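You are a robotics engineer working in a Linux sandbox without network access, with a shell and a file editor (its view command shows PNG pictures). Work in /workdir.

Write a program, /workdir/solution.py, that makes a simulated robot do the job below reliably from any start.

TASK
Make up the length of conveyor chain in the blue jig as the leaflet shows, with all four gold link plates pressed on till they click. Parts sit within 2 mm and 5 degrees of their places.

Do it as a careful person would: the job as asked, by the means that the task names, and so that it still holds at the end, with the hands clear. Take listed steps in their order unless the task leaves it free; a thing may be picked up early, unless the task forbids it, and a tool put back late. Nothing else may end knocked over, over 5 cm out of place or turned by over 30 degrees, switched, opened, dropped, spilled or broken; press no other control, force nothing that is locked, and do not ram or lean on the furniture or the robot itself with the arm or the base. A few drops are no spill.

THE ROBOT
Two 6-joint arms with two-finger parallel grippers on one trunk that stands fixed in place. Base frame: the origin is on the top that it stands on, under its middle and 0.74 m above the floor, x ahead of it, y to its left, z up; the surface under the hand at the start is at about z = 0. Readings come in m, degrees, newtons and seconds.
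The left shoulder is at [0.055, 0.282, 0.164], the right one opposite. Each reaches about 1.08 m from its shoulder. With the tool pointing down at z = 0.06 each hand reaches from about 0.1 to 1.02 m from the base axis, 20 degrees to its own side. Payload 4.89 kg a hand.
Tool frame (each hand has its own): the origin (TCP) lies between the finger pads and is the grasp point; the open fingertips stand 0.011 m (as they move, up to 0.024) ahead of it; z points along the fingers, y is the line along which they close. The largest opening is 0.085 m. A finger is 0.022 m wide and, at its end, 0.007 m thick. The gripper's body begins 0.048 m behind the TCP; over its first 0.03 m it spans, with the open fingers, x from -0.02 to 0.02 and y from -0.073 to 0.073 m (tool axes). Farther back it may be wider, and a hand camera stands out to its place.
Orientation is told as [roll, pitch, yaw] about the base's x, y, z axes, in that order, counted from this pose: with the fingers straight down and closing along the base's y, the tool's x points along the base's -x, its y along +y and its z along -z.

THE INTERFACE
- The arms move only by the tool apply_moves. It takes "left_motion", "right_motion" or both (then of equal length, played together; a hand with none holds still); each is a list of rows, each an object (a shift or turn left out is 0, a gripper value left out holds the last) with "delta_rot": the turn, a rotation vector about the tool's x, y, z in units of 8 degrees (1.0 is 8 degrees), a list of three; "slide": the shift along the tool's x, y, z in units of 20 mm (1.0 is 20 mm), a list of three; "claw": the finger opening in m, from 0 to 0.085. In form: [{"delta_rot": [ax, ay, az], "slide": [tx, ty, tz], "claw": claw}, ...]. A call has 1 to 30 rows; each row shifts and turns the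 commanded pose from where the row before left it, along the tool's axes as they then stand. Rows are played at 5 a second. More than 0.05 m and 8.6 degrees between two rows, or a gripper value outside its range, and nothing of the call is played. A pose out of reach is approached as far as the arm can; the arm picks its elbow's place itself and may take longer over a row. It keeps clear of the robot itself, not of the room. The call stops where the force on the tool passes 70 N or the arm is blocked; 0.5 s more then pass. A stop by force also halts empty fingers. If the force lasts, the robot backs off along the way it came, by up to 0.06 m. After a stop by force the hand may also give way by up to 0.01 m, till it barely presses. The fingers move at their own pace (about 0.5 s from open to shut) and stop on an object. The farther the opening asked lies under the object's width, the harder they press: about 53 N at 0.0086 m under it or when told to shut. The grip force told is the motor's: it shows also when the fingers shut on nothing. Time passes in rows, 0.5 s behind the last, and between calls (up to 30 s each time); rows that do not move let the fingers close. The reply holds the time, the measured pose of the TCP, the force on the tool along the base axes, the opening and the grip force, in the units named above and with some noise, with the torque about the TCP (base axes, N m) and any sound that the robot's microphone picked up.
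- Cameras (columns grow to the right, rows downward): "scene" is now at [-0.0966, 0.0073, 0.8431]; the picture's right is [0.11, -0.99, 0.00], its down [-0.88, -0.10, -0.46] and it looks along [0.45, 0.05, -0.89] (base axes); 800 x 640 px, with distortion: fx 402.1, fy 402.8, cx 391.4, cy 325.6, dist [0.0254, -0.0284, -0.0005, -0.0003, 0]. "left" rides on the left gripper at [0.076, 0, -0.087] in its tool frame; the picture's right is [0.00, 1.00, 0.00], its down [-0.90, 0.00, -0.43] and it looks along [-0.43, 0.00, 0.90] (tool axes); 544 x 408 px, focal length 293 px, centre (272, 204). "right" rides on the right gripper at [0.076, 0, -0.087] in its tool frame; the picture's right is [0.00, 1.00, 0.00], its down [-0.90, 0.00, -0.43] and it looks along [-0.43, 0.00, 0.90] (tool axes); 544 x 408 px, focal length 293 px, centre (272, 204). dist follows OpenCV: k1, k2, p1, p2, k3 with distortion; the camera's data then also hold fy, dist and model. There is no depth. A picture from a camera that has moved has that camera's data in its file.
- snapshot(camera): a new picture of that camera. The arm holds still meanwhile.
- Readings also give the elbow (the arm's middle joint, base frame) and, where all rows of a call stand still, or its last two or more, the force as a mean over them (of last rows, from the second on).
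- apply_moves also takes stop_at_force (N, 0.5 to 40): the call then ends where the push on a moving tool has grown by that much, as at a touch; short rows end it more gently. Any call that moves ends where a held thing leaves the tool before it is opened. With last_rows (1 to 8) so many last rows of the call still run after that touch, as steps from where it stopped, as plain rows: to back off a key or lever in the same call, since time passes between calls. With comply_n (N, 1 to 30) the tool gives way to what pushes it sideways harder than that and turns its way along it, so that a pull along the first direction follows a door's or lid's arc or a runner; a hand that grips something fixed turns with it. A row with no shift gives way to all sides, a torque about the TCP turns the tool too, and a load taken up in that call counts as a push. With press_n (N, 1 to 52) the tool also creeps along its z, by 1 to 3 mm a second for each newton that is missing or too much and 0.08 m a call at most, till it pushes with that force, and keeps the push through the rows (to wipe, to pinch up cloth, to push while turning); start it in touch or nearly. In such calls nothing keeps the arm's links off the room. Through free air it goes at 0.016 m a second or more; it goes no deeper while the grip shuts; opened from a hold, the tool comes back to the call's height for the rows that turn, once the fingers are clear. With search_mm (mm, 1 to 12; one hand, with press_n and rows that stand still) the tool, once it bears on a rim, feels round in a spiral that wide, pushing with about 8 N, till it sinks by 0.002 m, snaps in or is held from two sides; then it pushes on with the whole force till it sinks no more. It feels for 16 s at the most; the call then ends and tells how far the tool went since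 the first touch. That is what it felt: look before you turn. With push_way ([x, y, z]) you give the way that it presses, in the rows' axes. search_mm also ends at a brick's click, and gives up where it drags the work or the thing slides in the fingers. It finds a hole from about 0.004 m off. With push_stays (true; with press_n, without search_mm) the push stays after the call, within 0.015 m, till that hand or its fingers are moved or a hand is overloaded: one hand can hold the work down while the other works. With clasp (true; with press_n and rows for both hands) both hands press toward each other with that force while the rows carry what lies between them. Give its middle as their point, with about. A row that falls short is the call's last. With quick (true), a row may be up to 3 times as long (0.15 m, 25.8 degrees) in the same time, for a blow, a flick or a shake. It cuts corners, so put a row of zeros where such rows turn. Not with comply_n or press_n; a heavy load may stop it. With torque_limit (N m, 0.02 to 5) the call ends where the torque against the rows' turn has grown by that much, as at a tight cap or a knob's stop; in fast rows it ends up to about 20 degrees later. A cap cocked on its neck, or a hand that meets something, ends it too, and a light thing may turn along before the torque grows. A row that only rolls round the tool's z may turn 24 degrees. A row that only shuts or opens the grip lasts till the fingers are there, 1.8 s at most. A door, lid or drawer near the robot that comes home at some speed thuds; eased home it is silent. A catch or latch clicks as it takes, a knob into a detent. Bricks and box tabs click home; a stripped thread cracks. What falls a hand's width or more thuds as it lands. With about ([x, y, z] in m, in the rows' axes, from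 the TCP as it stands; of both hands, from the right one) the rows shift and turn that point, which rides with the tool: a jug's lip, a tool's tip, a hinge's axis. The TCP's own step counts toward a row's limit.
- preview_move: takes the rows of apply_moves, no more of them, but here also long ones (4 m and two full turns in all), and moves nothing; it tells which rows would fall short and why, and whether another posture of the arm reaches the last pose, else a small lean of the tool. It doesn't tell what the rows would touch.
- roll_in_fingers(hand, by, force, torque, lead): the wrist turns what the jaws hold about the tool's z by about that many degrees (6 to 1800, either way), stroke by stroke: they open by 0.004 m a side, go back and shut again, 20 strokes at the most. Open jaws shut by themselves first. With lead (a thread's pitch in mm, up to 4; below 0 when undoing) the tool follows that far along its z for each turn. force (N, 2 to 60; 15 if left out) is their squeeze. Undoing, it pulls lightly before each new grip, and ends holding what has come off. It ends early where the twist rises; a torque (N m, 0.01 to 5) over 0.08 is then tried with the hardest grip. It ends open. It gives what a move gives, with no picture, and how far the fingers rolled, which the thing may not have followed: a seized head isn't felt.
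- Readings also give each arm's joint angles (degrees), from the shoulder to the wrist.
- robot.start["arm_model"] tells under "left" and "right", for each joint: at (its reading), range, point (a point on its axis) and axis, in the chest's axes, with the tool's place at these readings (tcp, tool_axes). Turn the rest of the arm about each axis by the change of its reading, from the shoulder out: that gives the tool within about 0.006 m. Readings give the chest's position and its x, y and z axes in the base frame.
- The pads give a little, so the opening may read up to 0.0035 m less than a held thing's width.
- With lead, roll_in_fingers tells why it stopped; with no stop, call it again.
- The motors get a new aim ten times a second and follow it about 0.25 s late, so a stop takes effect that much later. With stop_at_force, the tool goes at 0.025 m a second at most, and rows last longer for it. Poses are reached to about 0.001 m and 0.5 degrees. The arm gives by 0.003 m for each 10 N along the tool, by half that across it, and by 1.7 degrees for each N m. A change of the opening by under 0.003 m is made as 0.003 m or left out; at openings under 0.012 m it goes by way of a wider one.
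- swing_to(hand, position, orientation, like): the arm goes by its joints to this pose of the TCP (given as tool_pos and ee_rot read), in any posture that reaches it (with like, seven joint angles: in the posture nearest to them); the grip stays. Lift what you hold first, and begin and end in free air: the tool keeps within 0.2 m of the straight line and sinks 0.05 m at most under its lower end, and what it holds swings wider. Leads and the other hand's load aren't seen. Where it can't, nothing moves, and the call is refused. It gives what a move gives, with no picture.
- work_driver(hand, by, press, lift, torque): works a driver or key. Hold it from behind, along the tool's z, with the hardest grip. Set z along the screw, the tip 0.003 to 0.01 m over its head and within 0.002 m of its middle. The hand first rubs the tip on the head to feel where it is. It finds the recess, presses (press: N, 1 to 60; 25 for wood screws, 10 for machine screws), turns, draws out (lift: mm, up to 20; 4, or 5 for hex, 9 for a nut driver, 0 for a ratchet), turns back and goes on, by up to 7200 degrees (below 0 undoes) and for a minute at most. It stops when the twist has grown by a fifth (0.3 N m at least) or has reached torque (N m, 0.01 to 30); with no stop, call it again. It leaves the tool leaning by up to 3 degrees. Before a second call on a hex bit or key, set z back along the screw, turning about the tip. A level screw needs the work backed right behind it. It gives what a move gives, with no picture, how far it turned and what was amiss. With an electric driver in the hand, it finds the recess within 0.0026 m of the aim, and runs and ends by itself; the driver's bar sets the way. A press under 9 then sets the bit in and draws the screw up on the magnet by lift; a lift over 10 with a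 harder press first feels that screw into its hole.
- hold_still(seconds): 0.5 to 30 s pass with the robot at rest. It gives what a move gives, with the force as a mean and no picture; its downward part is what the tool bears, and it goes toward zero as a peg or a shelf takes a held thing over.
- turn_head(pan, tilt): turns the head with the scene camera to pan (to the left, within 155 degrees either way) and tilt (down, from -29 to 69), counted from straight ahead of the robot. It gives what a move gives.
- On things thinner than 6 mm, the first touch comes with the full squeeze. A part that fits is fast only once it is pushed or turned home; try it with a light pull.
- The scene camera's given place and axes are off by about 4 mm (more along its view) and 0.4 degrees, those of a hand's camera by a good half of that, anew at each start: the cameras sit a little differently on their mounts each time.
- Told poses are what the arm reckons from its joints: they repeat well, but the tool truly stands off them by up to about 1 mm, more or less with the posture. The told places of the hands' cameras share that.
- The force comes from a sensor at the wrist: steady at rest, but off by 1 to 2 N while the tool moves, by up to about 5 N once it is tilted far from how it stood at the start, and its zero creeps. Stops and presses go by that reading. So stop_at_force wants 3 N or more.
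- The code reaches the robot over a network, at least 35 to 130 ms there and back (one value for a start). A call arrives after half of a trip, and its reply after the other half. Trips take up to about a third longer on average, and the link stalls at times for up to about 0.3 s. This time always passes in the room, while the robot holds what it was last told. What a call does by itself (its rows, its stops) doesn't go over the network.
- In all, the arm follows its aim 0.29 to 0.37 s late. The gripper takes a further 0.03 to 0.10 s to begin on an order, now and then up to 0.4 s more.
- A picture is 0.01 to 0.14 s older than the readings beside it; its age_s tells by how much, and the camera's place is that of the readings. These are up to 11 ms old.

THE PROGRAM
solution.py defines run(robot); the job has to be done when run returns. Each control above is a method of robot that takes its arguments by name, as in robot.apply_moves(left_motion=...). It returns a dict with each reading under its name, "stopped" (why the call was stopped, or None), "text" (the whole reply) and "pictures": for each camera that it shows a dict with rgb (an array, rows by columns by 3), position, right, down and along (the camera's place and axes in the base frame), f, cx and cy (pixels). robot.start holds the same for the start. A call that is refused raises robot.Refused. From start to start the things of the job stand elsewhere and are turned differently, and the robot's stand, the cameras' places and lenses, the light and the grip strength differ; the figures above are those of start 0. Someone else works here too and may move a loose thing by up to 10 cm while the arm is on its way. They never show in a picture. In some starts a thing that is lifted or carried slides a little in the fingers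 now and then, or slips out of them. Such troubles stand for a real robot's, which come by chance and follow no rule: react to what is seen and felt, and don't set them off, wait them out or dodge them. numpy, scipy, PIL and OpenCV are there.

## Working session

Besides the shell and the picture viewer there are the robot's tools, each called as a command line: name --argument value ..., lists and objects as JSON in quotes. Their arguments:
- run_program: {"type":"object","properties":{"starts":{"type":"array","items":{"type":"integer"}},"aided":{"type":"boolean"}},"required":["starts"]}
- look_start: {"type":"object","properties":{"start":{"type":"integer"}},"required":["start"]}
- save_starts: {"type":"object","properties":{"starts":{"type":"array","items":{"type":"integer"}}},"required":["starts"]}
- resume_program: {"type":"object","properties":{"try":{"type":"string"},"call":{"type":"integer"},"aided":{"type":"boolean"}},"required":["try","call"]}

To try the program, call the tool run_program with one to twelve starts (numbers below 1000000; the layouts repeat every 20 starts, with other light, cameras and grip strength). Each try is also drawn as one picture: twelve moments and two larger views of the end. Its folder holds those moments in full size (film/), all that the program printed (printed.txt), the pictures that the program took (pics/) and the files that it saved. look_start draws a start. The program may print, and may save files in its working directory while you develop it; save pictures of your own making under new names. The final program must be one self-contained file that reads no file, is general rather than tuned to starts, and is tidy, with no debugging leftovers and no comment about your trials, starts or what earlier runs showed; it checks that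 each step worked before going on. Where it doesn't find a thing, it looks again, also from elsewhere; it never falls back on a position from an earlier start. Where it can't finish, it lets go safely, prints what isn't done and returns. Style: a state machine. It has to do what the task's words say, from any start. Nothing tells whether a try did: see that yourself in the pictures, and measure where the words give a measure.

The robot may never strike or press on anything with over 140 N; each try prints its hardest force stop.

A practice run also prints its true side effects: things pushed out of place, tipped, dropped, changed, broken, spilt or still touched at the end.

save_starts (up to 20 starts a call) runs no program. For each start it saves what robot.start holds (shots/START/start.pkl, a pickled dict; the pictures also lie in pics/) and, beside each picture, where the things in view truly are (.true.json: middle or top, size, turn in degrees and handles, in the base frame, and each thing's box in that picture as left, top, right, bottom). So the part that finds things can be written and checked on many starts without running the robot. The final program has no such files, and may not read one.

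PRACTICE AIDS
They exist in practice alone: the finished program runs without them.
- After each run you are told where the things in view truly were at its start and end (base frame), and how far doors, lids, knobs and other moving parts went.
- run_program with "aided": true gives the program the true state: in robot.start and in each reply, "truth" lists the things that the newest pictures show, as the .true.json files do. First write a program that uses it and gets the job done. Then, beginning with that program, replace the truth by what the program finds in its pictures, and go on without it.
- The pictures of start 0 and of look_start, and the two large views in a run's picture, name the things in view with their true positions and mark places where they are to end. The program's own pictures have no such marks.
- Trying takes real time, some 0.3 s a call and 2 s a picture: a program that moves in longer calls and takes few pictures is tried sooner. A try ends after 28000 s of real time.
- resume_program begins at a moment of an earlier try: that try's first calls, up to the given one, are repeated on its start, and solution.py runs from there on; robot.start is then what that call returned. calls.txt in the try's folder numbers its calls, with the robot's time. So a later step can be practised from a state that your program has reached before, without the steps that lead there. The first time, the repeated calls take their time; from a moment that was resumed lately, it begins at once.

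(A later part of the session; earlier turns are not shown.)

```bash
cd /workdir; wc -l src/*.py; cat src/00* src/10_geometry.py 2>/dev/null; ls src dev
```

```text
  271 src/10_geometry.py
  182 src/20_vision.py
  140 src/30_scene.py
  231 src/40_arm.py
   97 src/45_cell.py
   83 src/50_grips.py
  101 src/60_measure.py
   68 src/65_plans.py
  335 src/70_job.py
 1508 total
"""Make up a length of conveyor chain in the blue jig, as the leaflet shows.

Order of work: carrier links into pockets 1 and 3, pin links into pockets 2 and 4, five roller
links over the pins, then four link plates, each pressed on till it clicks.

The scene camera finds things roughly. The hand cameras, calibrated on the jig, measure them by
fitting edge models: where a part lies, how it sits in the fingers, and whether it is home.
Lengths are in metres and angles in degrees. Poses are 4 x 4 matrices in the base frame.
"""
import re
from dataclasses import dataclass
from functools import cache, cached_property
from itertools import chain, islice, product

import cv2
import numpy as np
from scipy.optimize import least_squares
from scipy.spatial.transform import Rotation

MM = 1e-3
PITCH = 31.75 * MM
JIG_TOP = 12 * MM
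PLATE_THICK = 4 * MM
PIN_HEIGHT = 40 * MM
ROLLER_HEIGHT = 28.55 * MM
REST_TOP = 14 * MM
THICKNESS = {"roller link": ROLLER_HEIGHT, "link plate": PLATE_THICK}


# ---------------------------------------------------------------------------------- poses

def frame(position=(0, 0, 0), rpy=(0, 0, 0)):
    pose = np.eye(4)
    pose[:3, :3] = Rotation.from_euler("xyz", rpy, degrees=True).as_matrix()
    pose[:3, 3] = position
    return pose


def twist(step):
    """Pose from a shift (mm) and a rotation vector (degrees)."""
    pose = np.eye(4)
    pose[:3, :3] = Rotation.from_rotvec(step[3:6], degrees=True).as_matrix()
    pose[:3, 3] = np.asarray(step[:3]) * MM
    return pose


def untwist(pose):
    return np.r_[pose[:3, 3] / MM, Rotation.from_matrix(pose[:3, :3]).as_rotvec(degrees=True)]


def inverse(pose):
    back = np.eye(4)
    back[:3, :3] = pose[:3, :3].T
    back[:3, 3] = -pose[:3, :3].T @ pose[:3, 3]
    return back


def carry(pose, points):
    return np.asarray(points) @ pose[:3, :3].T + pose[:3, 3]


def shifted(pose, dx=0.0, dy=0.0, dz=0.0):
    return frame((dx, dy, dz)) @ pose


def at_height(pose, z):
    return shifted(pose, dz=z - pose[2, 3])


def yaw_of(pose):
    return np.degrees(np.arctan2(pose[1, 0], pose[0, 0]))


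def tilt_of(pose):
    return np.degrees(np.arccos(np.clip(pose[2, 2], -1, 1)))


def alike(pose, other, distance, angle):
    gap = untwist(inverse(other) @ pose)
    return np.linalg.norm(gap[:3]) * MM < distance and np.linalg.norm(gap[3:]) < angle


def unit(vectors):
    return vectors / np.maximum(np.linalg.norm(vectors, axis=-1, keepdims=True), 1e-12)


FINGERS_DOWN = frame(rpy=(0, 180, 0))
HALF_TURN = frame(rpy=(0, 0, 180))


def tool_pose(position, yaw=0.0, pitch=0.0):
    return frame(position, (0, pitch, yaw)) @ FINGERS_DOWN


# ---------------------------------------------------------------------------------- shapes

def circle(x, y, radius, start=0, end=360):
    angles = np.radians(np.linspace(start, end, 33))
    return np.c_[x + radius * np.cos(angles), y + radius * np.sin(angles)]


def rectangle(x0, x1, y0, y1):
    return np.array([(x0, y0), (x1, y0), (x1, y1), (x0, y1), (x0, y0)], float)


def link_outline(fork=False):
    """Outline of a chain plate (mm): x runs through both pins, a carrier's fork points to +y."""
    lobe = circle(15.875, 0, 12.5, -116, 116)
    waist = [(8.6, 10.55), (6.5, 10.07)]
    prong = [(10, 11.05), (10, 22), (24, 40.1), (24, 58.1), (19, 58.1), (0, 39.3)]
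    half = np.vstack([np.array(waist[::-1]) * (1, -1), lobe, prong if fork else waist])
    return np.vstack([half, half[::-1] * (-1, 1), half[:1]])


def trace(outline, z, spacing=2.0):
    """Evenly spaced points and their tangents along a polyline at the height z (all mm)."""
    outline = np.asarray(outline, float)
    run = np.r_[0, np.cumsum(np.linalg.norm(np.diff(outline, axis=0), axis=1))]
    count = max(2, round(run[-1] / spacing))
    stops = (np.arange(count) + 0.5) * run[-1] / count

    def along(s):
        return np.c_[np.interp(s, run, outline[:, 0]), np.interp(s, run, outline[:, 1]),
                     np.full(count, float(z))]

    return np.hstack([along(stops) * MM, unit(along(stops + 0.4) - along(stops - 0.4))])


class Prism:
    """An outline drawn up from z0 to z1 (mm), for telling what it hides."""
    CELLS = 5

    def __init__(self, outline, z0, z1):
        self.low = np.r_[outline.min(0), z0 + 0.1]
        self.high = np.r_[outline.max(0), z1 - 0.1]
        corners = np.round((outline - self.low[:2]) * self.CELLS).astype(np.int32) + 2
        inside = np.zeros(corners.max(0)[::-1] + 3, np.uint8)
        cv2.fillPoly(inside, [corners], 1)
        self.inside = cv2.erode(inside, np.ones((3, 3), np.uint8)) > 0

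    def covers(self, spots):
        cells = np.round((spots[..., :2] - self.low[:2]) * self.CELLS).astype(int) + 2
        cells = np.clip(cells, 0, np.array(self.inside.shape[::-1]) - 1)
        return self.inside[cells[..., 1], cells[..., 0]]

    def hides(self, points, eye):
        rays = eye - points
        rays[np.abs(rays) < 1e-9] = 1e-9
        a, b = (self.low - points) / rays, (self.high - points) / rays
        enter = np.maximum(np.minimum(a, b).max(1), 0.006)
        leave = np.minimum(np.maximum(a, b).min(1), 1.0)
        hidden = enter < leave
        steps = np.linspace(enter[hidden], leave[hidden], 10).T[..., None]
        hidden[hidden] = self.covers(points[hidden, None] + steps * rays[hidden, None]).any(1)
        return hidden


class Shape:
    """A rigid thing as sharp edges, upright rods (x, y, radius, z0, z1 in mm) and solid prisms."""

    def __init__(self, edges=(), rods=(), prisms=()):
        self.sharp = np.vstack(edges) if edges else np.zeros((0, 6))
        self.rods = rods
        self.prisms = list(prisms) + [Prism(circle(x, y, r), z0, z1) for x, y, r, z0, z1 in rods]

    def edges(self, eye):
        """Points and tangents of the sharp edges and of the rods' flanks as seen from the eye."""
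        found = [self.sharp]
        for x, y, radius, z0, z1 in self.rods:
            away = eye[:2] / MM - (x, y)
            if np.hypot(*away) < 0.25 * abs(eye[2] / MM - z1):
                continue
            z = np.arange(z0 + 3, z1 - 1, 3.0)
            spread = np.arccos(min(1.0, radius / np.hypot(*away)))
            for angle in np.arctan2(away[1], away[0]) + np.array([-spread, spread]):
                flank = np.tile([x + radius * np.cos(angle), y + radius * np.sin(angle)], (len(z), 1))
                found.append(np.c_[flank * MM, z * MM, np.tile([0, 0, 1], (len(z), 1))])
        found = np.vstack(found)
        return found[:, :3], found[:, 3:]

    def hides(self, points, eye):
        hidden = np.zeros(len(points), bool)
        for prism in self.prisms:
            hidden |= prism.hides(points / MM, eye / MM)
        return hidden

    def heights(self, points):
        """The height of the shape's top straight over or under each point; far down where it has none."""
        return np.max([np.where(prism.covers(points / MM), prism.high[2] * MM, -1.0) for prism in self.prisms], axis=0)


class Group:
    """Several shapes, each with its pose, taken as one rigid thing."""

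    def __init__(self, members):
        self.members = [(shape, pose, inverse(pose)) for shape, pose in members]

    def edges(self, eye):
        points, tangents = [], []
        for shape, pose, back in self.members:
            own_points, own_tangents = shape.edges(carry(back, eye))
            points.append(carry(pose, own_points))
            tangents.append(own_tangents @ pose[:3, :3].T)
        return np.vstack(points), np.vstack(tangents)

    def hides(self, points, eye):
        return np.any([shape.hides(carry(back, points), carry(back, eye)) for shape, _, back in self.members], axis=0)

    def heights(self, points):
        return np.max([shape.heights(carry(back, points)) + pose[2, 3] for shape, pose, back in self.members], axis=0)


def pin_link_shape(fork, faces=(4,)):
    outline = link_outline(fork)
    pins = (-15.875, 15.875)
    return Shape([trace(outline, z) for z in faces] + [trace(circle(x, 0, 3.8), 40, 1.5) for x in pins],
                 [(x, 0, 4.76, 4, 39.2) for x in pins], [Prism(outline, 0, 4)])


def roller_link_shape():
    outline, top = link_outline(), ROLLER_HEIGHT / MM
    holes = [trace(circle(x, 0, 5.3), z, 1.5) for x in (-15.875, 15.875) for z in (0, top)]
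    return Shape([trace(outline, z) for z in (0, 4.5, top - 4.5, top)] + holes, (),
                 [Prism(outline, 0, 4.5), Prism(outline, top - 4.5, top)]
                 + [Prism(circle(x, 0, 9.5), 4.5, top - 4.5) for x in (-15.875, 15.875)])


def link_plate_shape(faces=(4,)):
    outline = link_outline()
    holes = [trace(circle(x, 0, 5.17), z, 1.5) for x in (-15.875, 15.875) for z in faces]
    return Shape([trace(outline, z) for z in faces] + holes, (), [Prism(outline, 0, 4)])


def jig_shape():
    """The jig's frame lies on the table under the chain's middle; x runs along the chain, from
    pocket 1 to pocket 4, and y points to the side where the forks stick out."""
    base = rectangle(-185, 185, -40, 68)
    rails = [rectangle(-155.4, 155.4, -19.1, -13.5)]
    rails += [rectangle(a, b, 13.5, 19.1) for a, b in ((-155.4, -106.5), (-84, 20.5), (43, 155.4))]
    edges = [trace(base, 11.1, 6)]
    edges += [trace([(a[0], y), (b[0], y)], 18.9, 6)
              for (a, b, *_), y in zip(rails, (-19.1, 19.1, 19.1, 19.1))]
    for side in (-1, 1):
        edges += [trace(circle(side * 174, y, 5), 12.3) for y in (-29, 57)]
        edges += [trace(circle(side * 142.875, 0, 11.1), 16, 3), trace(circle(side * 142.875, 0, 3.8), 52.1)]
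        edges += [trace([(x, -10), (x, 10)], 15.5) for x in np.arange(-2, 3) * 63.5 + side * 2.93]
    posts = [Prism(circle(x, 0, 5.2), 16, 51) for x in (-142.875, 142.875)]
    return Shape(edges, (), [Prism(base, 0, 11.5), *posts, *(Prism(rail, 12, 18.6) for rail in rails)])


def fingertip_reach(opening):
    """How far the fingertips stand ahead of the TCP; they swing on an arc as they close."""
    return np.interp(opening, (0, 0.015, 0.03, 0.04, 0.05, 0.06, 0.07, 0.085),
                     (0.024, 0.0243, 0.0235, 0.0224, 0.0208, 0.0187, 0.016, 0.0109))


def finger_shape(opening):
    """What the gripper hides from its own camera, in the tool frame."""
    half, tip = opening / 2 / MM - 0.7, fingertip_reach(opening) / MM + 0.7
    boxes = [(12.2, half, half + 10, tip - 40, tip), (10, half, half + 18, tip - 45, tip - 4),
             (18, half, 80, tip - 70, tip - 33), (21, min(half, 10), 80, -90, -45)]
    return Shape(prisms=[Prism(rectangle(-x, x, side * y0, side * y1), z0, z1)
                         for x, y0, y1, z0, z1 in boxes for side in (-1, 1)])


SHAPES = {"carrier link": pin_link_shape(True), "pin link": pin_link_shape(False),
          "roller link": roller_link_shape(), "link plate": link_plate_shape()}
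TUMBLED_SHAPES = {"carrier link": pin_link_shape(True, (0, 4)), "pin link": pin_link_shape(False, (0, 4)),
                  "roller link": roller_link_shape(), "link plate": link_plate_shape((0, 4))}
JIG = jig_shape()

dev:
a.png
b.png
ba_jig.pkl
ba_jig.py
ba_parts.py
base.py
build.sh
c.png
core.py
dbg.py
dm.py
edge.py
geo.py
he.pkl
he.py
m0.png
m1.png
m2.png
m_d.py
m_probe.py
m_r.py
m_survey.py
m_x.py
mont.py
show.py
st.py
t1.py
t10.py
t2.py
t3.py
t4.py
t5.py
t6.py
t7.py
t8.py
t9.py

src:
10_geometry.py
20_vision.py
30_scene.py
40_arm.py
45_cell.py
50_grips.py
60_measure.py
65_plans.py
70_job.py
```

```bash
cd /workdir; cat src/20_vision.py src/30_scene.py
```

```text
# ---------------------------------------------------------------------------------- vision

GAMMA = 2.2
NUDGE = 0.01
LAYER = 6 * MM


def as_shown(light):
    return 255 * np.maximum(light, 0) ** (1 / GAMMA)


@dataclass
class Fit:
    pose: np.ndarray
    score: float
    count: int


class View:
    """One picture with its camera; `screens` lists (shape, pose) of things that block the sight."""

    def __init__(self, picture, screens=()):
        u, _, vt = np.linalg.svd(np.array([picture[k] for k in ("right", "down", "along")]).T)
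        self.pose = frame(picture["position"])
        self.pose[:3, :3] = u @ vt
        self.tool = None
        self.focal = np.array([picture["f"], picture.get("fy", picture["f"])])
        self.centre = np.array([picture["cx"], picture["cy"]]) - 0.5
        self.dist = np.array(picture.get("dist", np.zeros(5)), float)
        self.screens = list(screens)
        self.light = cv2.GaussianBlur((picture["rgb"].astype(np.float32) / 255) ** GAMMA, (0, 0), 0.7)
        self.image = as_shown(self.light)
        self.size = np.array(self.image.shape[1::-1])
        grain = np.median(np.linalg.norm(np.diff(self.image, axis=1), axis=2))
        self.faint = 1.5 + 2.0 * grain

    @property
    def eye(self):
        return self.pose[:3, 3]

    def project(self, points):
        local = carry(inverse(self.pose), points)
        depth = np.maximum(local[..., 2], 0.01)
        x, y = local[..., 0] / depth, local[..., 1] / depth
        k1, k2, p1, p2, k3 = self.dist
        r = np.minimum(x * x + y * y, 2.2)
        gain = 1 + r * (k1 + r * (k2 + r * k3))
        bent = np.stack([x * gain + 2 * p1 * x * y + p2 * (r + 2 * x * x),
                         y * gain + 2 * p2 * x * y + p1 * (r + 2 * y * y)], -1)
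        return bent * self.focal + self.centre

    def dropped(self, points, z):
        """Where the sight lines through the points meet the level z."""
        rays = points - self.eye
        return self.eye + rays * ((z - self.eye[2]) / np.minimum(rays[..., 2:], -1e-6))

    def sample(self, pixels):
        pixels = pixels.astype(np.float32)
        return cv2.remap(self.light, pixels[..., 0], pixels[..., 1], cv2.INTER_CUBIC,
                         borderMode=cv2.BORDER_REPLICATE)

    def shows(self, points, screens=()):
        pixels = self.project(points)
        seen = ((pixels > 3) & (pixels < self.size - 4)).all(1)
        for shape, pose in [*screens, *self.screens]:
            back = inverse(pose)
            seen[seen] = ~shape.hides(carry(back, points[seen]), carry(back, self.eye))
        return seen

    def outline(self, shape, pose):
        """The shape's edges that this camera can see: points and tangents in the shape's frame."""
        points, tangents = shape.edges(carry(inverse(pose), self.eye))
        seen = self.shows(carry(pose, points), [(shape, pose)])
        return points[seen], tangents[seen]

    def edges_near(self, pose, points, tangents, reach):
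        """For each edge point: its pixel, its normal, and the offset and strength of the colour
        step that is found along that normal."""
        pixels = self.project(carry(pose, points))
        normals = unit(self.project(carry(pose, points + 0.1 * MM * tangents)) - pixels)[:, ::-1] * (1, -1)
        offsets = np.arange(-reach - 1, reach + 1.01, 0.25)
        profile = self.sample(pixels[:, None] + normals[:, None] * offsets[:, None])
        step = np.linalg.norm(profile[:, 4:] - profile[:, :-4], axis=2)
        before, here, after = step[:, :-2], step[:, 1:-1], step[:, 2:]
        offsets = offsets[3:-3]
        shown = as_shown(profile)
        peaks = np.linalg.norm(shown[:, 5:-1] - shown[:, 1:-5], axis=2) * ((here > before) & (here >= after))
        merit = np.minimum(peaks, 3 * self.faint) * (1 + 0.002 * peaks) * np.exp(-(offsets / reach) ** 2)
        best = np.arange(len(points)), merit.argmax(1)
        bend = np.minimum(before[best] - 2 * here[best] + after[best], -1e-9)
        fine = 0.125 * np.clip((before[best] - after[best]) / bend, -1, 1)
        return pixels, normals, offsets[best[1]] + fine, peaks[best]

    def judge(self, shape, pose):
        """The share of the shape's visible edges that the picture bears out."""
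        points, tangents = self.outline(shape, pose)
        if len(points) < 20:
            return Fit(pose, 0.0, len(points))
        _, _, offsets, strength = self.edges_near(pose, points, tangents, 1.5)
        borne = np.clip(strength / self.faint - 0.7, 0, 1) * np.exp(-(offsets / 0.9) ** 2)
        return Fit(pose, float(borne.mean()), len(points))

    def pulls(self, shape, pose, nudged, reach):
        """How far each visible edge point lies off the picture's edge, how much that is to be
        trusted, and how fast it moves toward it as the pose is nudged."""
        points, tangents = self.outline(shape, pose)
        if len(points) < 20:
            return np.zeros(0), np.zeros(0), np.zeros((0, 6))
        pixels, normals, offsets, strength = self.edges_near(pose, points, tangents, reach)
        slopes = [((self.project(carry(other, points)) - pixels) * normals).sum(1) / NUDGE for other in nudged]
        return offsets, np.clip(strength / self.faint - 0.7, 0, 1), np.stack(slopes, 1)

    def fit(self, shape, guess, slack, about=None, reaches=(5, 3, 2, 1.5), also=()):
        """Pull the shape onto the edges of this picture, and of the views in `also`. `slack` is how
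        far the pose may be expected to differ from the guess, in mm and degrees along and about the
        axes of the frame `about`, which are the base's axes at the guess unless given."""
        about = frame(guess[:3, 3]) if about is None else about
        local = inverse(about) @ guess
        views, step, slack = [self, *also], np.zeros(6), np.asarray(slack, float)
        for reach in reaches:
            pose, *nudged = (about @ twist(step + nudge) @ local for nudge in NUDGE * np.eye(7, 6, -1))
            offsets, trust, slopes = map(np.concatenate, zip(*(view.pulls(shape, pose, nudged, reach) for view in views)))
            change = np.zeros(6)
            for scale in reach * np.array([1.0, 0.6, 0.4, 0.3, 0.25]):
                weight = trust / (1 + ((offsets - slopes @ change) / scale) ** 2) ** 2
                change = np.linalg.solve(slopes.T @ (slopes * weight[:, None]) + np.diag(slack ** -2),
                                         slopes.T @ (weight * offsets) - step / slack ** 2)
            step += change
        return min((view.judge(shape, about @ twist(step) @ local) for view in views), key=lambda fit: fit.score)

    @cached_property
    def fresh_edges(self):
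        """The picture's edges, but for those of the screens, as complex numbers of twice their angle."""
        gy, gx = np.gradient(self.image, axis=(0, 1))
        edges = ((gx + 1j * gy) ** 2).sum(2)
        edges *= np.tanh(np.sqrt(np.abs(edges)) / (1.7 * self.faint)) ** 2 / np.maximum(np.abs(edges), 1e-6)
        known = np.zeros(edges.shape, np.uint8)
        for shape, pose in self.screens:
            points, tangents = self.outline(shape, pose)
            strokes = [self.project(carry(pose, points + reach * tangents)) for reach in (-2 * MM, 2 * MM)]
            cv2.polylines(known, np.stack(strokes, 1).round().astype(np.int32), False, 1, 3)
        return (np.dstack([edges.real, edges.imag]) * (known == 0)[..., None]).astype(np.float32)

    def sweep(self, shape, guesses, radius, cell=MM, keep=4):
        """Slide each guess over the table by up to `radius`; return the best matching poses. The
        picture's edges are laid flat at several levels, and each point is matched at its own."""
        middle, reach = guesses[0][:2, 3], int(radius / cell)
        span = int(np.linalg.norm(shape.sharp[:, :3], axis=1).max() * 2 / cell) + 8
        x, y = np.meshgrid(*(centre + np.arange(-reach - span, reach + span + 1) * cell for centre in middle))
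        blur = 0.8 * cell * self.focal[0] / np.linalg.norm(guesses[0][:3, 3] - self.eye)
        edges = cv2.GaussianBlur(self.fresh_edges, (0, 0), blur)

        @cache
        def windows(level):
            pixels = self.project(np.dstack([x, y, np.full_like(x, level)])).astype(np.float32)
            flat = cv2.remap(edges, pixels, None, cv2.INTER_LINEAR).view(np.complex64)[..., 0]
            return np.lib.stride_tricks.sliding_window_view(flat, (2 * reach + 1,) * 2)

        found = []
        for guess in guesses:
            eye = carry(inverse(guess), self.eye)
            points, tangents = (part[::round(cell / MM)] for part in shape.edges(eye))
            seen = ~shape.hides(points, eye)
            spots, ahead = carry(guess, points[seen]), carry(guess, points[seen] + MM * tangents[seen])
            weights = -(unit(self.project(ahead) - self.project(spots)) @ (1, -1j)).astype(np.complex64) ** 2
            levels = np.round(spots[:, 2] / LAYER) * LAYER
            cells = np.round((self.dropped(spots, levels[:, None])[:, :2] - middle) / cell).astype(int) + span
            columns, rows = np.clip(cells, 0, 2 * span).T
            match = sum(np.tensordot(weights[at], windows(level)[rows[at], columns[at]], 1).real
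                        for level in np.unique(levels) for at in [levels == level]) / (len(spots) + 10 * MM / cell)
            for _ in range(2):
                _, value, _, (column, row) = cv2.minMaxLoc(match)
                found.append((value, shifted(guess, (column - reach) * cell, (row - reach) * cell)))
                cv2.circle(match, (column, row), 6, -1.0, -1)
        best = []
        for _, pose in sorted(found, key=lambda item: -item[0]):
            if not any(alike(pose, other, 4 * cell, 12 * cell / MM) for other in best):
                best.append(pose)
            if len(best) == keep:
                break
        return best

# ---------------------------------------------------------------------------------- survey

def disc(diameter):
    return cv2.getStructuringElement(cv2.MORPH_ELLIPSE, (diameter, diameter))


def opened(mask, diameter):
    return cv2.morphologyEx(mask.astype(np.uint8), cv2.MORPH_OPEN, disc(diameter)) > 0


def closed(mask, diameter):
    return cv2.morphologyEx(mask.astype(np.uint8), cv2.MORPH_CLOSE, disc(diameter)) > 0


def grown(mask, diameter):
    return cv2.dilate(mask.astype(np.uint8), disc(diameter)) > 0


def patches(mask, least):
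    """The mask's connected patches of at least so many cells, largest first."""
    _, labels, stats, _ = cv2.connectedComponentsWithStats(mask.astype(np.uint8))
    areas = stats[1:, cv2.CC_STAT_AREA]
    return [labels == label + 1 for label in np.argsort(-areas) if areas[label] >= least]


def hull_of(mask):
    hull = np.zeros(mask.shape, np.uint8)
    cv2.fillConvexPoly(hull, cv2.convexHull(cv2.findNonZero(mask.astype(np.uint8))), 1)
    return hull > 0


@dataclass(eq=False)
class Lead:
    """A spot on the table where a part of about this kind seems to lie."""
    spot: np.ndarray
    kind: str
    doubt: int = 0


class TableMap:
    """A picture laid flat on the table and sorted by colour, with the wood as the reference."""
    CELL = 2 * MM

    def __init__(self, view, robot_spheres):
        self.view = view
        x, y = np.meshgrid(np.arange(-0.1, 1.0, self.CELL), np.arange(-0.9, 0.9, self.CELL), indexing="ij")
        self.grid = np.stack([x, y, np.zeros_like(x)], -1)
        pixels = view.project(self.grid)
        self.seen = ((pixels > 2) & (pixels < view.size - 3)).all(-1) & ((self.grid - view.eye) @ view.pose[:3, 2] > 0)
        rays = unit(self.grid[::2, ::2] - view.eye)
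        hidden = np.zeros(rays.shape[:2], bool)
        for *centre, radius in robot_spheres:
            hidden |= rays @ (centre - view.eye) > np.sqrt(max(np.sum((centre - view.eye) ** 2) - radius ** 2, 0))
        self.seen &= ~np.kron(hidden, np.ones((2, 2), bool))[:x.shape[0], :x.shape[1]]
        red, green, blue = np.log(as_shown(cv2.GaussianBlur(view.sample(pixels), (0, 0), 0.6)) + 6).transpose(2, 0, 1)
        middle = self.seen & (x > 0.05) & (x < 0.55) & (np.abs(y) < 0.6)
        warmth, yellowness = red - blue, green - blue
        wood = np.percentile(warmth[middle], 65)
        self.warmth = warmth - wood
        self.wood = self.seen & (np.abs(self.warmth) < 0.2)
        self.yellowness = yellowness - np.median(yellowness[middle & self.wood])
        share = cv2.blur(self.wood.astype(np.float32), (61, 61))
        near_wood = (cv2.blur(green * self.wood, (61, 61)) + 0.02 * np.median(green[middle & self.wood])) / (share + 0.02)
        self.brightness = green - near_wood
        self.gold = self.seen & (self.yellowness > 0.25)
        self.dark = self.seen & (self.brightness < -0.5) & (self.warmth < -0.15) & ~self.gold
        self.steel = self.seen & (self.warmth < -0.3) & (self.brightness > -0.35)
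        self.table = hull_of(patches(opened(self.wood, 9), 1)[0])

    def jig_guesses(self):
        """Poses, either way round, of each blue patch that is as large as the jig."""
        blue = closed(self.table & self.seen & (self.warmth < -1.0), 9)
        for patch in patches(blue, 4000):
            (x, y), (a, b), angle = cv2.minAreaRect(self.grid[patch][:, :2].astype(np.float32) / MM)
            if 300 < max(a, b) < 440 and 80 < min(a, b) < 150:
                middle = self.view.dropped(np.array([x, y, 0]) * MM, JIG_TOP)
                for turn in (0, 180):
                    yield frame((*middle[:2], 0), (0, 0, angle + turn + 90 * (a < b))) @ frame((0, -0.014, 0))

    def leaflet_patch(self):
        pale = self.table & self.seen & (self.warmth < -0.3) & (self.brightness > 0.15)
        return next(iter(patches(opened(closed(opened(pale, 3), 5), 9), 3000)), None)

    def solids(self):
        """The wall behind the table and the leaflet, each as planes (outward normal, offset)."""
        found = [np.array([[-1, 0, 0, -self.grid[self.table][:, 0].max()]])]
        patch = self.leaflet_patch()
        if patch is not None:
            columns = np.flatnonzero(patch.any(0))
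            foot = self.grid[patch.argmax(0)[columns], columns][:, :2]
            way = cv2.fitLine(foot[len(foot) // 4:-len(foot) // 4].astype(np.float32), cv2.DIST_L1, 0, 1e-4, 1e-4).ravel()
            front = np.sign(way[1]) * np.array([-way[1], way[0]])
            along = foot[np.abs((foot - way[2:]) @ front) < 0.015] @ way[:2]
            lean = unit(np.array([*front, 0.5]))
            found.append(np.array([[*lean, lean[:2] @ way[2:]], [0, 0, 1, 0.27],
                                   [*way[:2], 0, along.max() + 0.005], [*-way[:2], 0, 0.005 - along.min()]]))
        return found

    def leads(self, jig):
        """Where loose parts seem to lie, apart from the jig."""
        free = self.table & ~grown(~self.table, 9)
        flat = carry(inverse(jig), self.view.dropped(self.grid, JIG_TOP / 2)) / MM
        free &= (np.abs(flat[..., 0]) > 191) | (np.abs(flat[..., 1] - 14) > 60)
        leaflet = self.leaflet_patch()
        if leaflet is not None:
            free &= ~grown(hull_of(leaflet), 7)
        off_rest = free.copy()
        for patch in patches(opened(closed((self.dark | grown(self.gold, 7)) & free, 5), 25), 2000):
            box = cv2.boxPoints(cv2.minAreaRect(cv2.findNonZero(patch.astype(np.uint8))))
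            off_rest &= ~grown(cv2.fillConvexPoly(np.zeros(patch.shape, np.uint8), box.round().astype(int), 1), 7)
        found = []
        for mask, kind, level, area in ((closed(self.gold & free, 5), "link plate", REST_TOP, 330),
                                        (closed(opened(self.dark & off_rest, 2), 5), "roller link", 0.016, 500),
                                        (closed(opened(self.steel & off_rest, 3), 5), "pin link", 0.008, 750)):
            for patch in patches(opened(mask, 3), 70):
                spots = self.view.dropped(self.grid[patch], level)[:, :2].astype(np.float32)
                count = max(1, round(len(spots) / area))
                middles = cv2.kmeans(spots, count, None, (cv2.TERM_CRITERIA_MAX_ITER, 20, 0), 3, cv2.KMEANS_PP_CENTERS)[2]
                forked = kind == "pin link" and len(spots) / count > 540
                found += [Lead(spot.astype(float), "carrier link" if forked else kind, int(len(spots) < 0.4 * area))
                          for spot in middles]
        return found

    def clutter(self, but):
        """Whatever lies on the table, but for the thing at the given spot, as spheres."""
        spots = self.grid[::5, ::5][(self.table & self.seen & opened(~self.wood, 3))[::5, ::5]]
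        spots = spots[np.linalg.norm(spots[:, :2] - but, axis=1) > 0.06]
        return np.c_[spots[:, :2], np.tile([0.03, 0.018], (len(spots), 1))]

    def free_spots(self, but):
        """A few spots well inside the table with bare wood all round, the roomiest first."""
        bare = self.table & (closed(self.wood, 5) | self.seen & (np.linalg.norm(self.grid[..., :2] - but, axis=2) < 0.05))
        room = cv2.distanceTransform(bare.astype(np.uint8), cv2.DIST_L2, 3) * self.CELL
        room *= (self.grid[..., 0] > 0.15) & (self.grid[..., 0] < 0.55) & (np.abs(self.grid[..., 1]) < 0.5)
        spots = []
        while room.max() > 0.06 and len(spots) < 8:
            spots.append(self.grid[np.unravel_index(room.argmax(), room.shape)][:2])
            room *= np.linalg.norm(self.grid[..., :2] - spots[-1], axis=2) > 0.12
        return spots
```

```bash
cd /workdir; cat src/40_arm.py src/45_cell.py src/50_grips.py
```

```text
# ---------------------------------------------------------------------------------- arms

UPPER_ARM, FOREARM, WRIST, HAND, WRIST_OFFSET = 0.425, 0.392, 0.1, 0.242, 0.134
NEAREST_REACH = 0.255
ROLL_LIMIT = 170.0
AMPLE = 0.03
SHOULDER_BEADS = 23
AIM_STEP = np.array([1, 1, 1, 0.5, 0.5, 0.5])
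UP = np.array([0.0, 0.0, 1.0])


def beads(a, b, radius, count):
    """A rod as a row of spheres (x, y, z, radius)."""
    return np.linspace((*a, radius), (*b, radius), count)


def gap_between(spheres, others):
    apart = np.linalg.norm(spheres[:, None, :3] - others[None, :, :3], axis=2)
    return (apart - spheres[:, None, 3] - others[None, :, 3]).min()


MAST = np.vstack([beads((0, 0, 0.01), (0, 0, 0.03), 0.053, 2), beads((0, 0, 0.1), (-0.18, 0, 0.7), 0.022, 24),
                  [(0, 0, 0.06, 0.042)], beads((-0.12, -0.013, 0.1), (0.06, -0.013, 0.1), 0.014, 13),
                  beads((-0.12, 0.013, 0.1), (0.06, 0.013, 0.1), 0.014, 13)])
FINGERS = np.vstack([beads((0, -0.025, -0.02), (0, 0.025, -0.02), 0.018, 3),
                     beads((0, -0.018, 0.01), (0, 0.018, 0.01), 0.014, 3)])
GRIPPER = np.vstack([beads((0, 0, -0.245), (0, 0, -0.16), 0.043, 4), beads((0, 0, -0.14), (0, 0, -0.085), 0.039, 3),
                     beads((0, -0.05, -0.06), (0, 0.05, -0.06), 0.022, 7), [(-0.04, 0, -0.1, 0.02)],
                     beads((0.08, 0, -0.097), (0.05, 0, -0.11), 0.02, 2), FINGERS])


class Setback(Exception):
    """A step did not go as planned; the text says how."""


class Arm:
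    """One arm: its kinematics with the elbow up, and the moves and pictures of its hand."""

    def __init__(self, robot, hand):
        self.robot, self.hand = robot, hand
        self.inward = -1 if hand == "left" else 1
        self.shoulder = np.add(robot.start["chest position"], robot.start["arm_model"][hand]["point"][0])
        self.reply = robot.start
        self.aim = self.pose
        self.mount = inverse(self.pose) @ View(robot.start["pictures"][hand]).pose
        self.jig = None
        self.pan = None
        self.heard = []

    # readings

    @property
    def pose(self):
        return frame(self.reply[f"{self.hand}_tool_pos"], self.reply[f"{self.hand}_ee_rot"]) @ FINGERS_DOWN

    @property
    def opening(self):
        return self.reply[f"{self.hand}_grip_width"]

    @property
    def squeeze(self):
        return self.reply[f"{self.hand}_gripper_force"]

    @property
    def force(self):
        return np.array(self.reply[f"{self.hand}_force"])

    def look(self, screens=()):
        """A picture from the hand's camera, placed by the tool's pose so that both share one error."""
        picture = self.robot.snapshot(camera=self.hand)["pictures"][self.hand]
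        view = View(picture, [*screens, (finger_shape(self.opening), self.pose)])
        view.tool, view.pose = self.pose, self.pose @ self.mount
        return view

    # kinematics

    def heading(self, point):
        """The direction in which the arm points while its wrist is over this point."""
        dx, dy = point[:2] - self.shoulder[:2]
        offset = np.arcsin(min(1.0, WRIST_OFFSET / np.hypot(dx, dy)))
        return self.inward * ((np.degrees(self.inward * np.arctan2(dy, dx) - offset) + 200) % 360 - 200)

    def roll(self, pose):
        """The last joint's angle, signed so that it grows as the tool's yaw falls."""
        heading = np.radians(self.heading(carry(pose, (0, 0, -HAND))))
        level = unit(np.cross(pose[:3, 2], (-np.sin(heading), np.cos(heading), 0)))
        return np.degrees(np.arctan2(level @ pose[:3, 1], -level @ pose[:3, 0]))

    def body(self, pose, check=True):
        """The whole arm as spheres, the gripper's last, or None where the pose is out of reach."""
        wrist = carry(pose, (0, 0, -HAND))
        heading = np.radians(self.heading(wrist))
        ahead = np.array([np.cos(heading), np.sin(heading), 0])
        left = np.cross(UP, ahead)
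        inner = self.inward * left
        knuckle = wrist - WRIST * unit(np.cross(pose[:3, 2], left))
        out, rise = (knuckle - self.shoulder) @ ahead, knuckle[2] - self.shoulder[2]
        span = np.hypot(out, rise)
        near = min(np.hypot(*(point - self.shoulder)[:2]) for point in (wrist, pose[:3, 3]))
        if check and (near < NEAREST_REACH or not 0.125 < span < UPPER_ARM + FOREARM - 0.006):
            return None
        bend = (UPPER_ARM ** 2 + span ** 2 - FOREARM ** 2) / (2 * UPPER_ARM * span)
        lift = np.arctan2(rise, out) + np.arccos(min(bend, 1.0))
        elbow = self.shoulder + UPPER_ARM * (np.cos(lift) * ahead + np.sin(lift) * UP)
        forearm_end = knuckle - 0.127 * inner
        return np.vstack([
            [(*self.shoulder[:2], 0.0, 0.095), (*self.shoulder[:2], 0.04, 0.088)],
            beads(self.shoulder - 0.1 * UP, self.shoulder + 0.02 * UP, 0.063, 4),
            beads(self.shoulder, self.shoulder + 0.155 * inner, 0.063, 5),
            beads(self.shoulder + 0.138 * inner, elbow + 0.138 * inner, 0.054, 12),
            beads(elbow + 0.155 * inner, elbow, 0.063, 5), beads(elbow, forearm_end, 0.045, 12),
            beads(forearm_end - 0.015 * inner, knuckle, 0.045, 5), beads(knuckle - 0.15 * (wrist - knuckle), wrist, 0.045, 4),
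            np.c_[carry(pose, GRIPPER[:, :3]), GRIPPER[:, 3]]])

    def polar(self, pose):
        """A pose as heading, distance from the shoulder, height, last joint angle and lean."""
        spot = pose[:3, 3]
        lean = Rotation.align_vectors([pose[:3, 2]], [-UP])[0]
        yaw = yaw_of(lean.as_matrix().T @ (pose @ FINGERS_DOWN)[:3, :3])
        heading = self.heading(spot)
        wrist_roll = self.roll(pose)
        roll = wrist_roll + (heading - yaw - wrist_roll + 180) % 360 - 180
        out = np.sqrt(max(np.sum((spot - self.shoulder)[:2] ** 2) - WRIST_OFFSET ** 2, 0))
        return np.r_[heading, out, spot[2], roll, lean.as_rotvec(degrees=True)]

    def from_polar(self, heading, out, z, roll, *lean):
        spot = carry(frame((*self.shoulder[:2], 0), (0, 0, heading)), (out, self.inward * WRIST_OFFSET, z))
        return frame(spot) @ twist([0, 0, 0, *lean]) @ tool_pose((0, 0, 0), heading - roll)

    def parked(self, pan):
        """A resting pose with the arm swung outward by `pan` degrees."""
        return self.from_polar(-self.inward * pan, 0.45, 0.33, 0, 0, 0, 0)

    def course(self, start, goal, corners):
        """Poses, one row apart, on arcs about the shoulder through the corners (heading, distance,
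        height); the last joint and the lean change evenly on the way."""
        first, last = self.polar(start), self.polar(goal)
        corners = np.array([first[:3], *corners, last[:3]])
        legs = np.diff(corners, axis=0)
        legs[:, 0] = np.radians(legs[:, 0]) * (np.maximum(corners[1:, 1], corners[:-1, 1]) + 0.03)
        run = np.r_[0, np.cumsum(np.linalg.norm(legs, axis=1) + 1e-9)]
        turn = abs(last[3] - first[3] - last[0] + first[0]) + np.linalg.norm(last[4:] - first[4:])
        count = int(max(run[-1] / 0.042, turn / 7.5)) + 1
        return [self.from_polar(*(np.interp(share * run[-1], run, axis) for axis in corners.T),
                                *(first + share * (last - first))[3:])
                for share in np.arange(1, count) / count] + [goal]

    # moves

    def play(self, rows, **options):
        self.reply = self.robot.apply_moves(**{f"{self.hand}_motion": rows}, **options)
        self.heard += re.findall(r"heard: (.*)", self.reply["text"])
        if self.reply["stopped"]:
            self.aim = self.pose
        if "heard" in self.reply["text"] or self.reply["stopped"] and "as was asked" not in self.reply["stopped"]:  # DBG
            print("  !", self.reply["time"], re.findall(r"heard: (.*)", self.reply["text"]), (self.reply["stopped"] or "")[:150], self.pose[:3, 3] / MM, self.opening)  # DBG
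        return self.reply["stopped"]

    def rows_to(self, goal, pace):
        """Rows for a straight move from the aim to the goal, which becomes the new aim."""
        step = untwist(inverse(self.aim) @ goal)
        count = int(max(np.linalg.norm(step[:3]) * MM / pace, np.linalg.norm(step[3:]) / 8.3)) + 1
        self.aim = goal
        return [{"slide": (twist(step * -i / count)[:3, :3] @ step[:3] / count / 20).tolist(),
                 "delta_rot": (step[3:] / count / 8).tolist()} for i in range(count)]

    def move(self, *goals, pace=0.048, claw=None, settle=1, **options):
        """Move straight from goal to goal. Returns why the move was stopped, or None."""
        aim = self.aim
        rows = [row for goal in goals for row in self.rows_to(goal, pace)] + [{} for _ in range(settle)]
        if claw is not None:
            rows[0]["claw"] = float(claw)
        try:
            for first in range(0, len(rows), 30):
                if self.play(rows[first:first + 30], **options):
                    return self.reply["stopped"]
        except self.robot.Refused as refusal:
            self.aim = self.pose if first else aim
            raise Setback(str(refusal)) from None
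        return None

    def go(self, *goals, within=0.003, **options):
        """A move through free air, which has to arrive."""
        stopped = self.move(*goals, **options)
        for _ in range(3):
            miss = untwist(inverse(self.pose) @ goals[-1])
            distance, angle = np.linalg.norm(miss[:3]) * MM, np.linalg.norm(miss[3:])
            if not stopped and distance < within and angle < 1:
                return
            self.aim = self.pose
            if stopped or distance > 0.025:
                break
            stopped = self.move(goals[-1])
        raise Setback(stopped or f"the {self.hand} arm fell short")

    def lower(self, goal, heights, pace=0.005, touch=5):
        """Feel down to each of the heights over the goal in turn; returns whether it met something.
        The motors aim in steps of 1 mm and half a degree, so errors are taken out in such steps."""
        for height in heights:
            if self.move(shifted(goal, dz=height), pace=pace, stop_at_force=touch):
                if "left the tool" in self.reply["stopped"]:
                    raise Setback("it slipped out of the fingers")
                return True
            here = frame(self.aim[:3, 3])
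            error = untwist(inverse(here) @ self.pose @ inverse(self.aim) @ here) / AIM_STEP
            self.aim = here @ twist(np.trunc(error + 0.38 * np.sign(error)) * AIM_STEP) @ inverse(here) @ self.aim
        return False

    def sink(self, z, touch):
        """Feel straight down to the height z. Each touch makes the aim take up what the tool has
        given sideways, so that the next push follows the lead of a chamfer."""
        for _ in range(6):
            before = self.pose[2, 3]
            self.lower(at_height(self.aim, z), [0], pace=0.002, touch=touch)
            if self.pose[2, 3] < z + 0.003 or before - self.pose[2, 3] < 0.0007:
                break

    def search(self):
        """Feel round for the way in, straight down."""
        self.play([{}, {}], press_n=8, search_mm=2.5, push_way=(-self.pose[2, :3]).tolist())
        self.aim = self.pose

    def can_follow(self, poses):
        """Ask the robot whether the hand can pass through these poses."""
        steps = [untwist(inverse(a) @ b) for a, b in zip([self.aim, *poses], poses)]
        rows = [{"slide": (step[:3] / 20).tolist(), "delta_rot": (step[3:] / 8).tolist()} for step in steps]
        return "fall short" not in self.robot.preview_move(**{f"{self.hand}_motion": rows})["text"]

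    def grip(self, opening):
        self.play([{"claw": float(opening)}, {}])

ARM_MARGIN = 0.022


class Cell:
    """Both arms and what stands round them; plans and makes the moves through free air."""
    PARKING = (150, 165, 110)

    def __init__(self, robot):
        self.arms = [Arm(robot, "right"), Arm(robot, "left")]
        self.solids = []

    def other(self, arm):
        return self.arms[1 - self.arms.index(arm)]

    def clearance(self, arm, pose, other_body):
        """The least gap between the arm at this pose and anything else; below zero won't do."""
        body = arm.body(pose)
        if body is None or abs(arm.roll(pose)) > ROLL_LIMIT:
            return -1.0
        gaps = [gap_between(body, MAST), gap_between(body, other_body) - ARM_MARGIN,
                gap_between(body[-len(GRIPPER):], body[:SHOULDER_BEADS])]
        gaps += [((body[:, :3] @ planes[:, :3].T - planes[:, 3]).max(1) - body[:, 3]).min() for planes in self.solids]
        return min(gaps)

    def room_for(self, arm, poses):
        """The clearance at these poses and the parking pan of the other arm that gives it."""
        other, best = self.other(arm), (-1.0, None)
        for pan in sorted(self.PARKING, key=lambda pan: pan != other.pan):
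            other_body = other.body(other.parked(pan))
            gap = min(min(self.clearance(arm, pose, other_body) for pose in poses), AMPLE)
            if gap > best[0] + 0.002:
                best = gap, pan
            if gap == AMPLE:
                break
        return best

    def crowding(self, arm, poses):
        """A cost that grows as the room at these poses runs out; infinite where there is none."""
        gap = self.room_for(arm, poses)[0]
        return np.inf if gap < 0 else 5 * (1 - gap / AMPLE) ** 3

    def effort(self, arm, poses):
        """A cost for going to these poses, which favours room, the arm in use and a small turn."""
        turn = abs(arm.roll(poses[0]) - arm.roll(arm.aim))
        return self.crowding(arm, poses) + 0.6 * (arm.pan is not None) + turn / 600 + (arm.roll(poses[0]) / 250) ** 4

    def spheres(self):
        """The whole robot as it stands, a little enlarged."""
        return np.vstack([MAST] + [arm.body(arm.pose, check=False) for arm in self.arms]) + (0, 0, 0, 0.01)

    def route(self, arm, goal):
        """The shortest course to the goal that keeps clear, or else the one that keeps clearest."""
        other = self.other(arm)
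        other_body = other.body(other.aim, check=False)
        (heading0, out0, z0), (heading1, out1, z1) = arm.polar(arm.aim)[:3], arm.polar(goal)[:3]
        levels = sorted({max(z, min(z0, z1)) for z in (0, 0.2, 0.33)} | {max(z0, z1)})
        plans = [[]] + [[(heading0, out0, max(z, z0)), (heading1, out1, max(z, z1))] for z in levels]
        for z in levels:
            for out in (0.28, 0.36, 0.46):
                plans.append([((heading0 + heading1) / 2, out, z)])
                plans.append([(heading0, out, max(z, z0)), (heading1, out, max(z, z1))])
            plans += [[(heading0, out1, z)], [(heading1, out0, z)]]
            plans += [[tuple(arm.polar(tool_pose((0.3, y, z)))[:3])] for y in (-0.15, 0.0, 0.15)]
        ends = min(max(self.clearance(arm, arm.aim, other_body), 0), self.clearance(arm, goal, other_body))
        wanted, best = min(AMPLE, 0.8 * ends), (-np.inf, None)
        for poses in sorted((arm.course(arm.aim, goal, plan) for plan in plans), key=len):
            gap = min(self.clearance(arm, pose, other_body) for pose in poses)
            if gap >= wanted:
                return poses
            best = max(best, (gap, poses), key=lambda item: item[0])
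        if best[0] < -0.01:
            raise Setback(f"there is no free way for the {arm.hand} arm")
        return best[1]

    def park(self, arm, pan=PARKING[0]):
        if arm.pan != pan:
            arm.go(*self.route(arm, arm.parked(pan)), within=0.008)
            arm.pan = pan

    def park_both(self):
        for arm in sorted(self.arms, key=lambda arm: arm.pan is not None):
            self.park(arm)

    def travel(self, arm, goal, then=(), **options):
        """Bring the hand to the goal, with the other arm parked so as to leave room for `then` too.
        Returns False, with this arm unmoved, where there is no room."""
        gap, pan = self.room_for(arm, [goal, *then])
        if gap < 0:
            return False
        self.park(self.other(arm), pan)
        poses = self.route(arm, goal)
        if not arm.can_follow([*poses[::-len(poses) // 20][::-1], *then]):
            return False
        arm.pan = None
        arm.go(*poses, **options)
        return True

# ---------------------------------------------------------------------------------- grips and seats

HOVER = 0.085
CARRY = 0.064


@dataclass(eq=False)
class Grip:
    """A way to hold a part: the tool's pose in the part's frame, and the width between the pads."""
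    hold: np.ndarray
    width: float
    cost: float

    def lowest(self, part):
        """The height of the fingertips' lowest corner while they close on the part."""
        corners = [(x, side * (self.width / 2 + 0.012), fingertip_reach(self.width))
                   for x in (-0.011, 0.011) for side in (-1, 1)]
        return carry(part @ self.hold, corners)[:, 2].min()


def grips(turn, width, point, depth, leans=(0,), cost=0.0):
    """Grips (all mm) that close across the part or, with turn 90, along it; the part's `point` lies
    `depth` behind the fingertips, and the tool leans about the closing line."""
    back = frame((0, 0, depth * MM - fingertip_reach(width * MM)))
    return [Grip(frame(np.multiply(point, MM), (0, lean, turn)) @ tool_pose((0, 0, 0), flip) @ back, width * MM,
                 cost + abs(lean) / 30) for lean in leans for flip in (0, 180)]


LEANS = (-20, 20, -35, 35)
BY_THE_PINS = grips(90, 41.3, (0, 0, 30), 10) + grips(90, 41.3, (0, 0, 30), 10, LEANS, 2)
PLACING_GRIPS = {"carrier link": BY_THE_PINS, "pin link": BY_THE_PINS,
                 "roller link": grips(0, 23, (0, 0, 26), 24) + grips(0, 23, (0, 0, 26), 8, LEANS, 2),
                 "link plate": grips(0, 23, (0, 0, 2), 1.7)}
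ALL_ROUND, FROM_THE_PINS = range(-180, 180, 8), range(-112, 113, 8)
TURNING_PIN_LINKS = (grips(90, 41.3, (0, 0, 20), 5, FROM_THE_PINS) + grips(90, 41.3, (0, 0, 20), -1, FROM_THE_PINS)
                     + grips(90, 56.75, (0, 0, 2), 4, ALL_ROUND)
                     + grips(0, 9.5, (15.875, 0, 26), 6, FROM_THE_PINS) + grips(0, 9.5, (-15.875, 0, 26), 6, FROM_THE_PINS))
TURNING_GRIPS = {"carrier link": TURNING_PIN_LINKS, "pin link": TURNING_PIN_LINKS, "link plate": [],
                 "roller link": grips(90, 56.75, (0, 0, 26.3), 4, ALL_ROUND) + grips(90, 56.75, (0, 0, 2.25), 4, ALL_ROUND)}


def resting(kind, up):
    """The pose in which a part rests on a level top when this direction of its own points up."""
    pose = np.eye(4)
    pose[:3, :3] = Rotation.align_vectors([UP], [up])[0].as_matrix()
    points = carry(pose, TUMBLED_SHAPES[kind].sharp[:, :3])
    return shifted(pose, *-(points.min(0) + points.max(0))[:2] / 2, -points[:, 2].min())


ON_ITS_SIDE = (0, 0.977, -0.215)
TUMBLES = {"carrier link": [ON_ITS_SIDE, (0.974, -0.073, -0.215), (-0.974, -0.073, -0.215), (0, -0.55, -0.835), (0, 0, -1)],
           "pin link": [ON_ITS_SIDE, (0, 0, -1)], "roller link": [(0, 1, 0)], "link plate": []}


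@dataclass(eq=False)
class Seat:
    """Where one part belongs in the jig."""
    kind: str
    number: int
    pitches: int
    z: float
    delivered: bool = False
    clicked: bool = False
    filled: bool = False
    setbacks: int = 0

    def __str__(self):
        return f"{self.kind} {self.number}"

    def pose(self, jig):
        return jig @ frame((self.pitches * PITCH, 0, self.z))

    def poses(self, jig):
        """The seat's pose either way round, except for a carrier link, whose fork has one way."""
        return [self.pose(jig)] + [self.pose(jig) @ HALF_TURN] * (self.kind != "carrier link")


def seats_in_order():
    layers = (("carrier link", (-3, 1), JIG_TOP), ("pin link", (-1, 3), JIG_TOP),
              ("roller link", (-4, -2, 0, 2, 4), JIG_TOP + PLATE_THICK),
              ("link plate", (-3, -1, 1, 3), JIG_TOP + PLATE_THICK + ROLLER_HEIGHT))
    return [Seat(kind, number, pitches, z) for kind, places, z in layers for number, pitches in enumerate(places, 1)]
```

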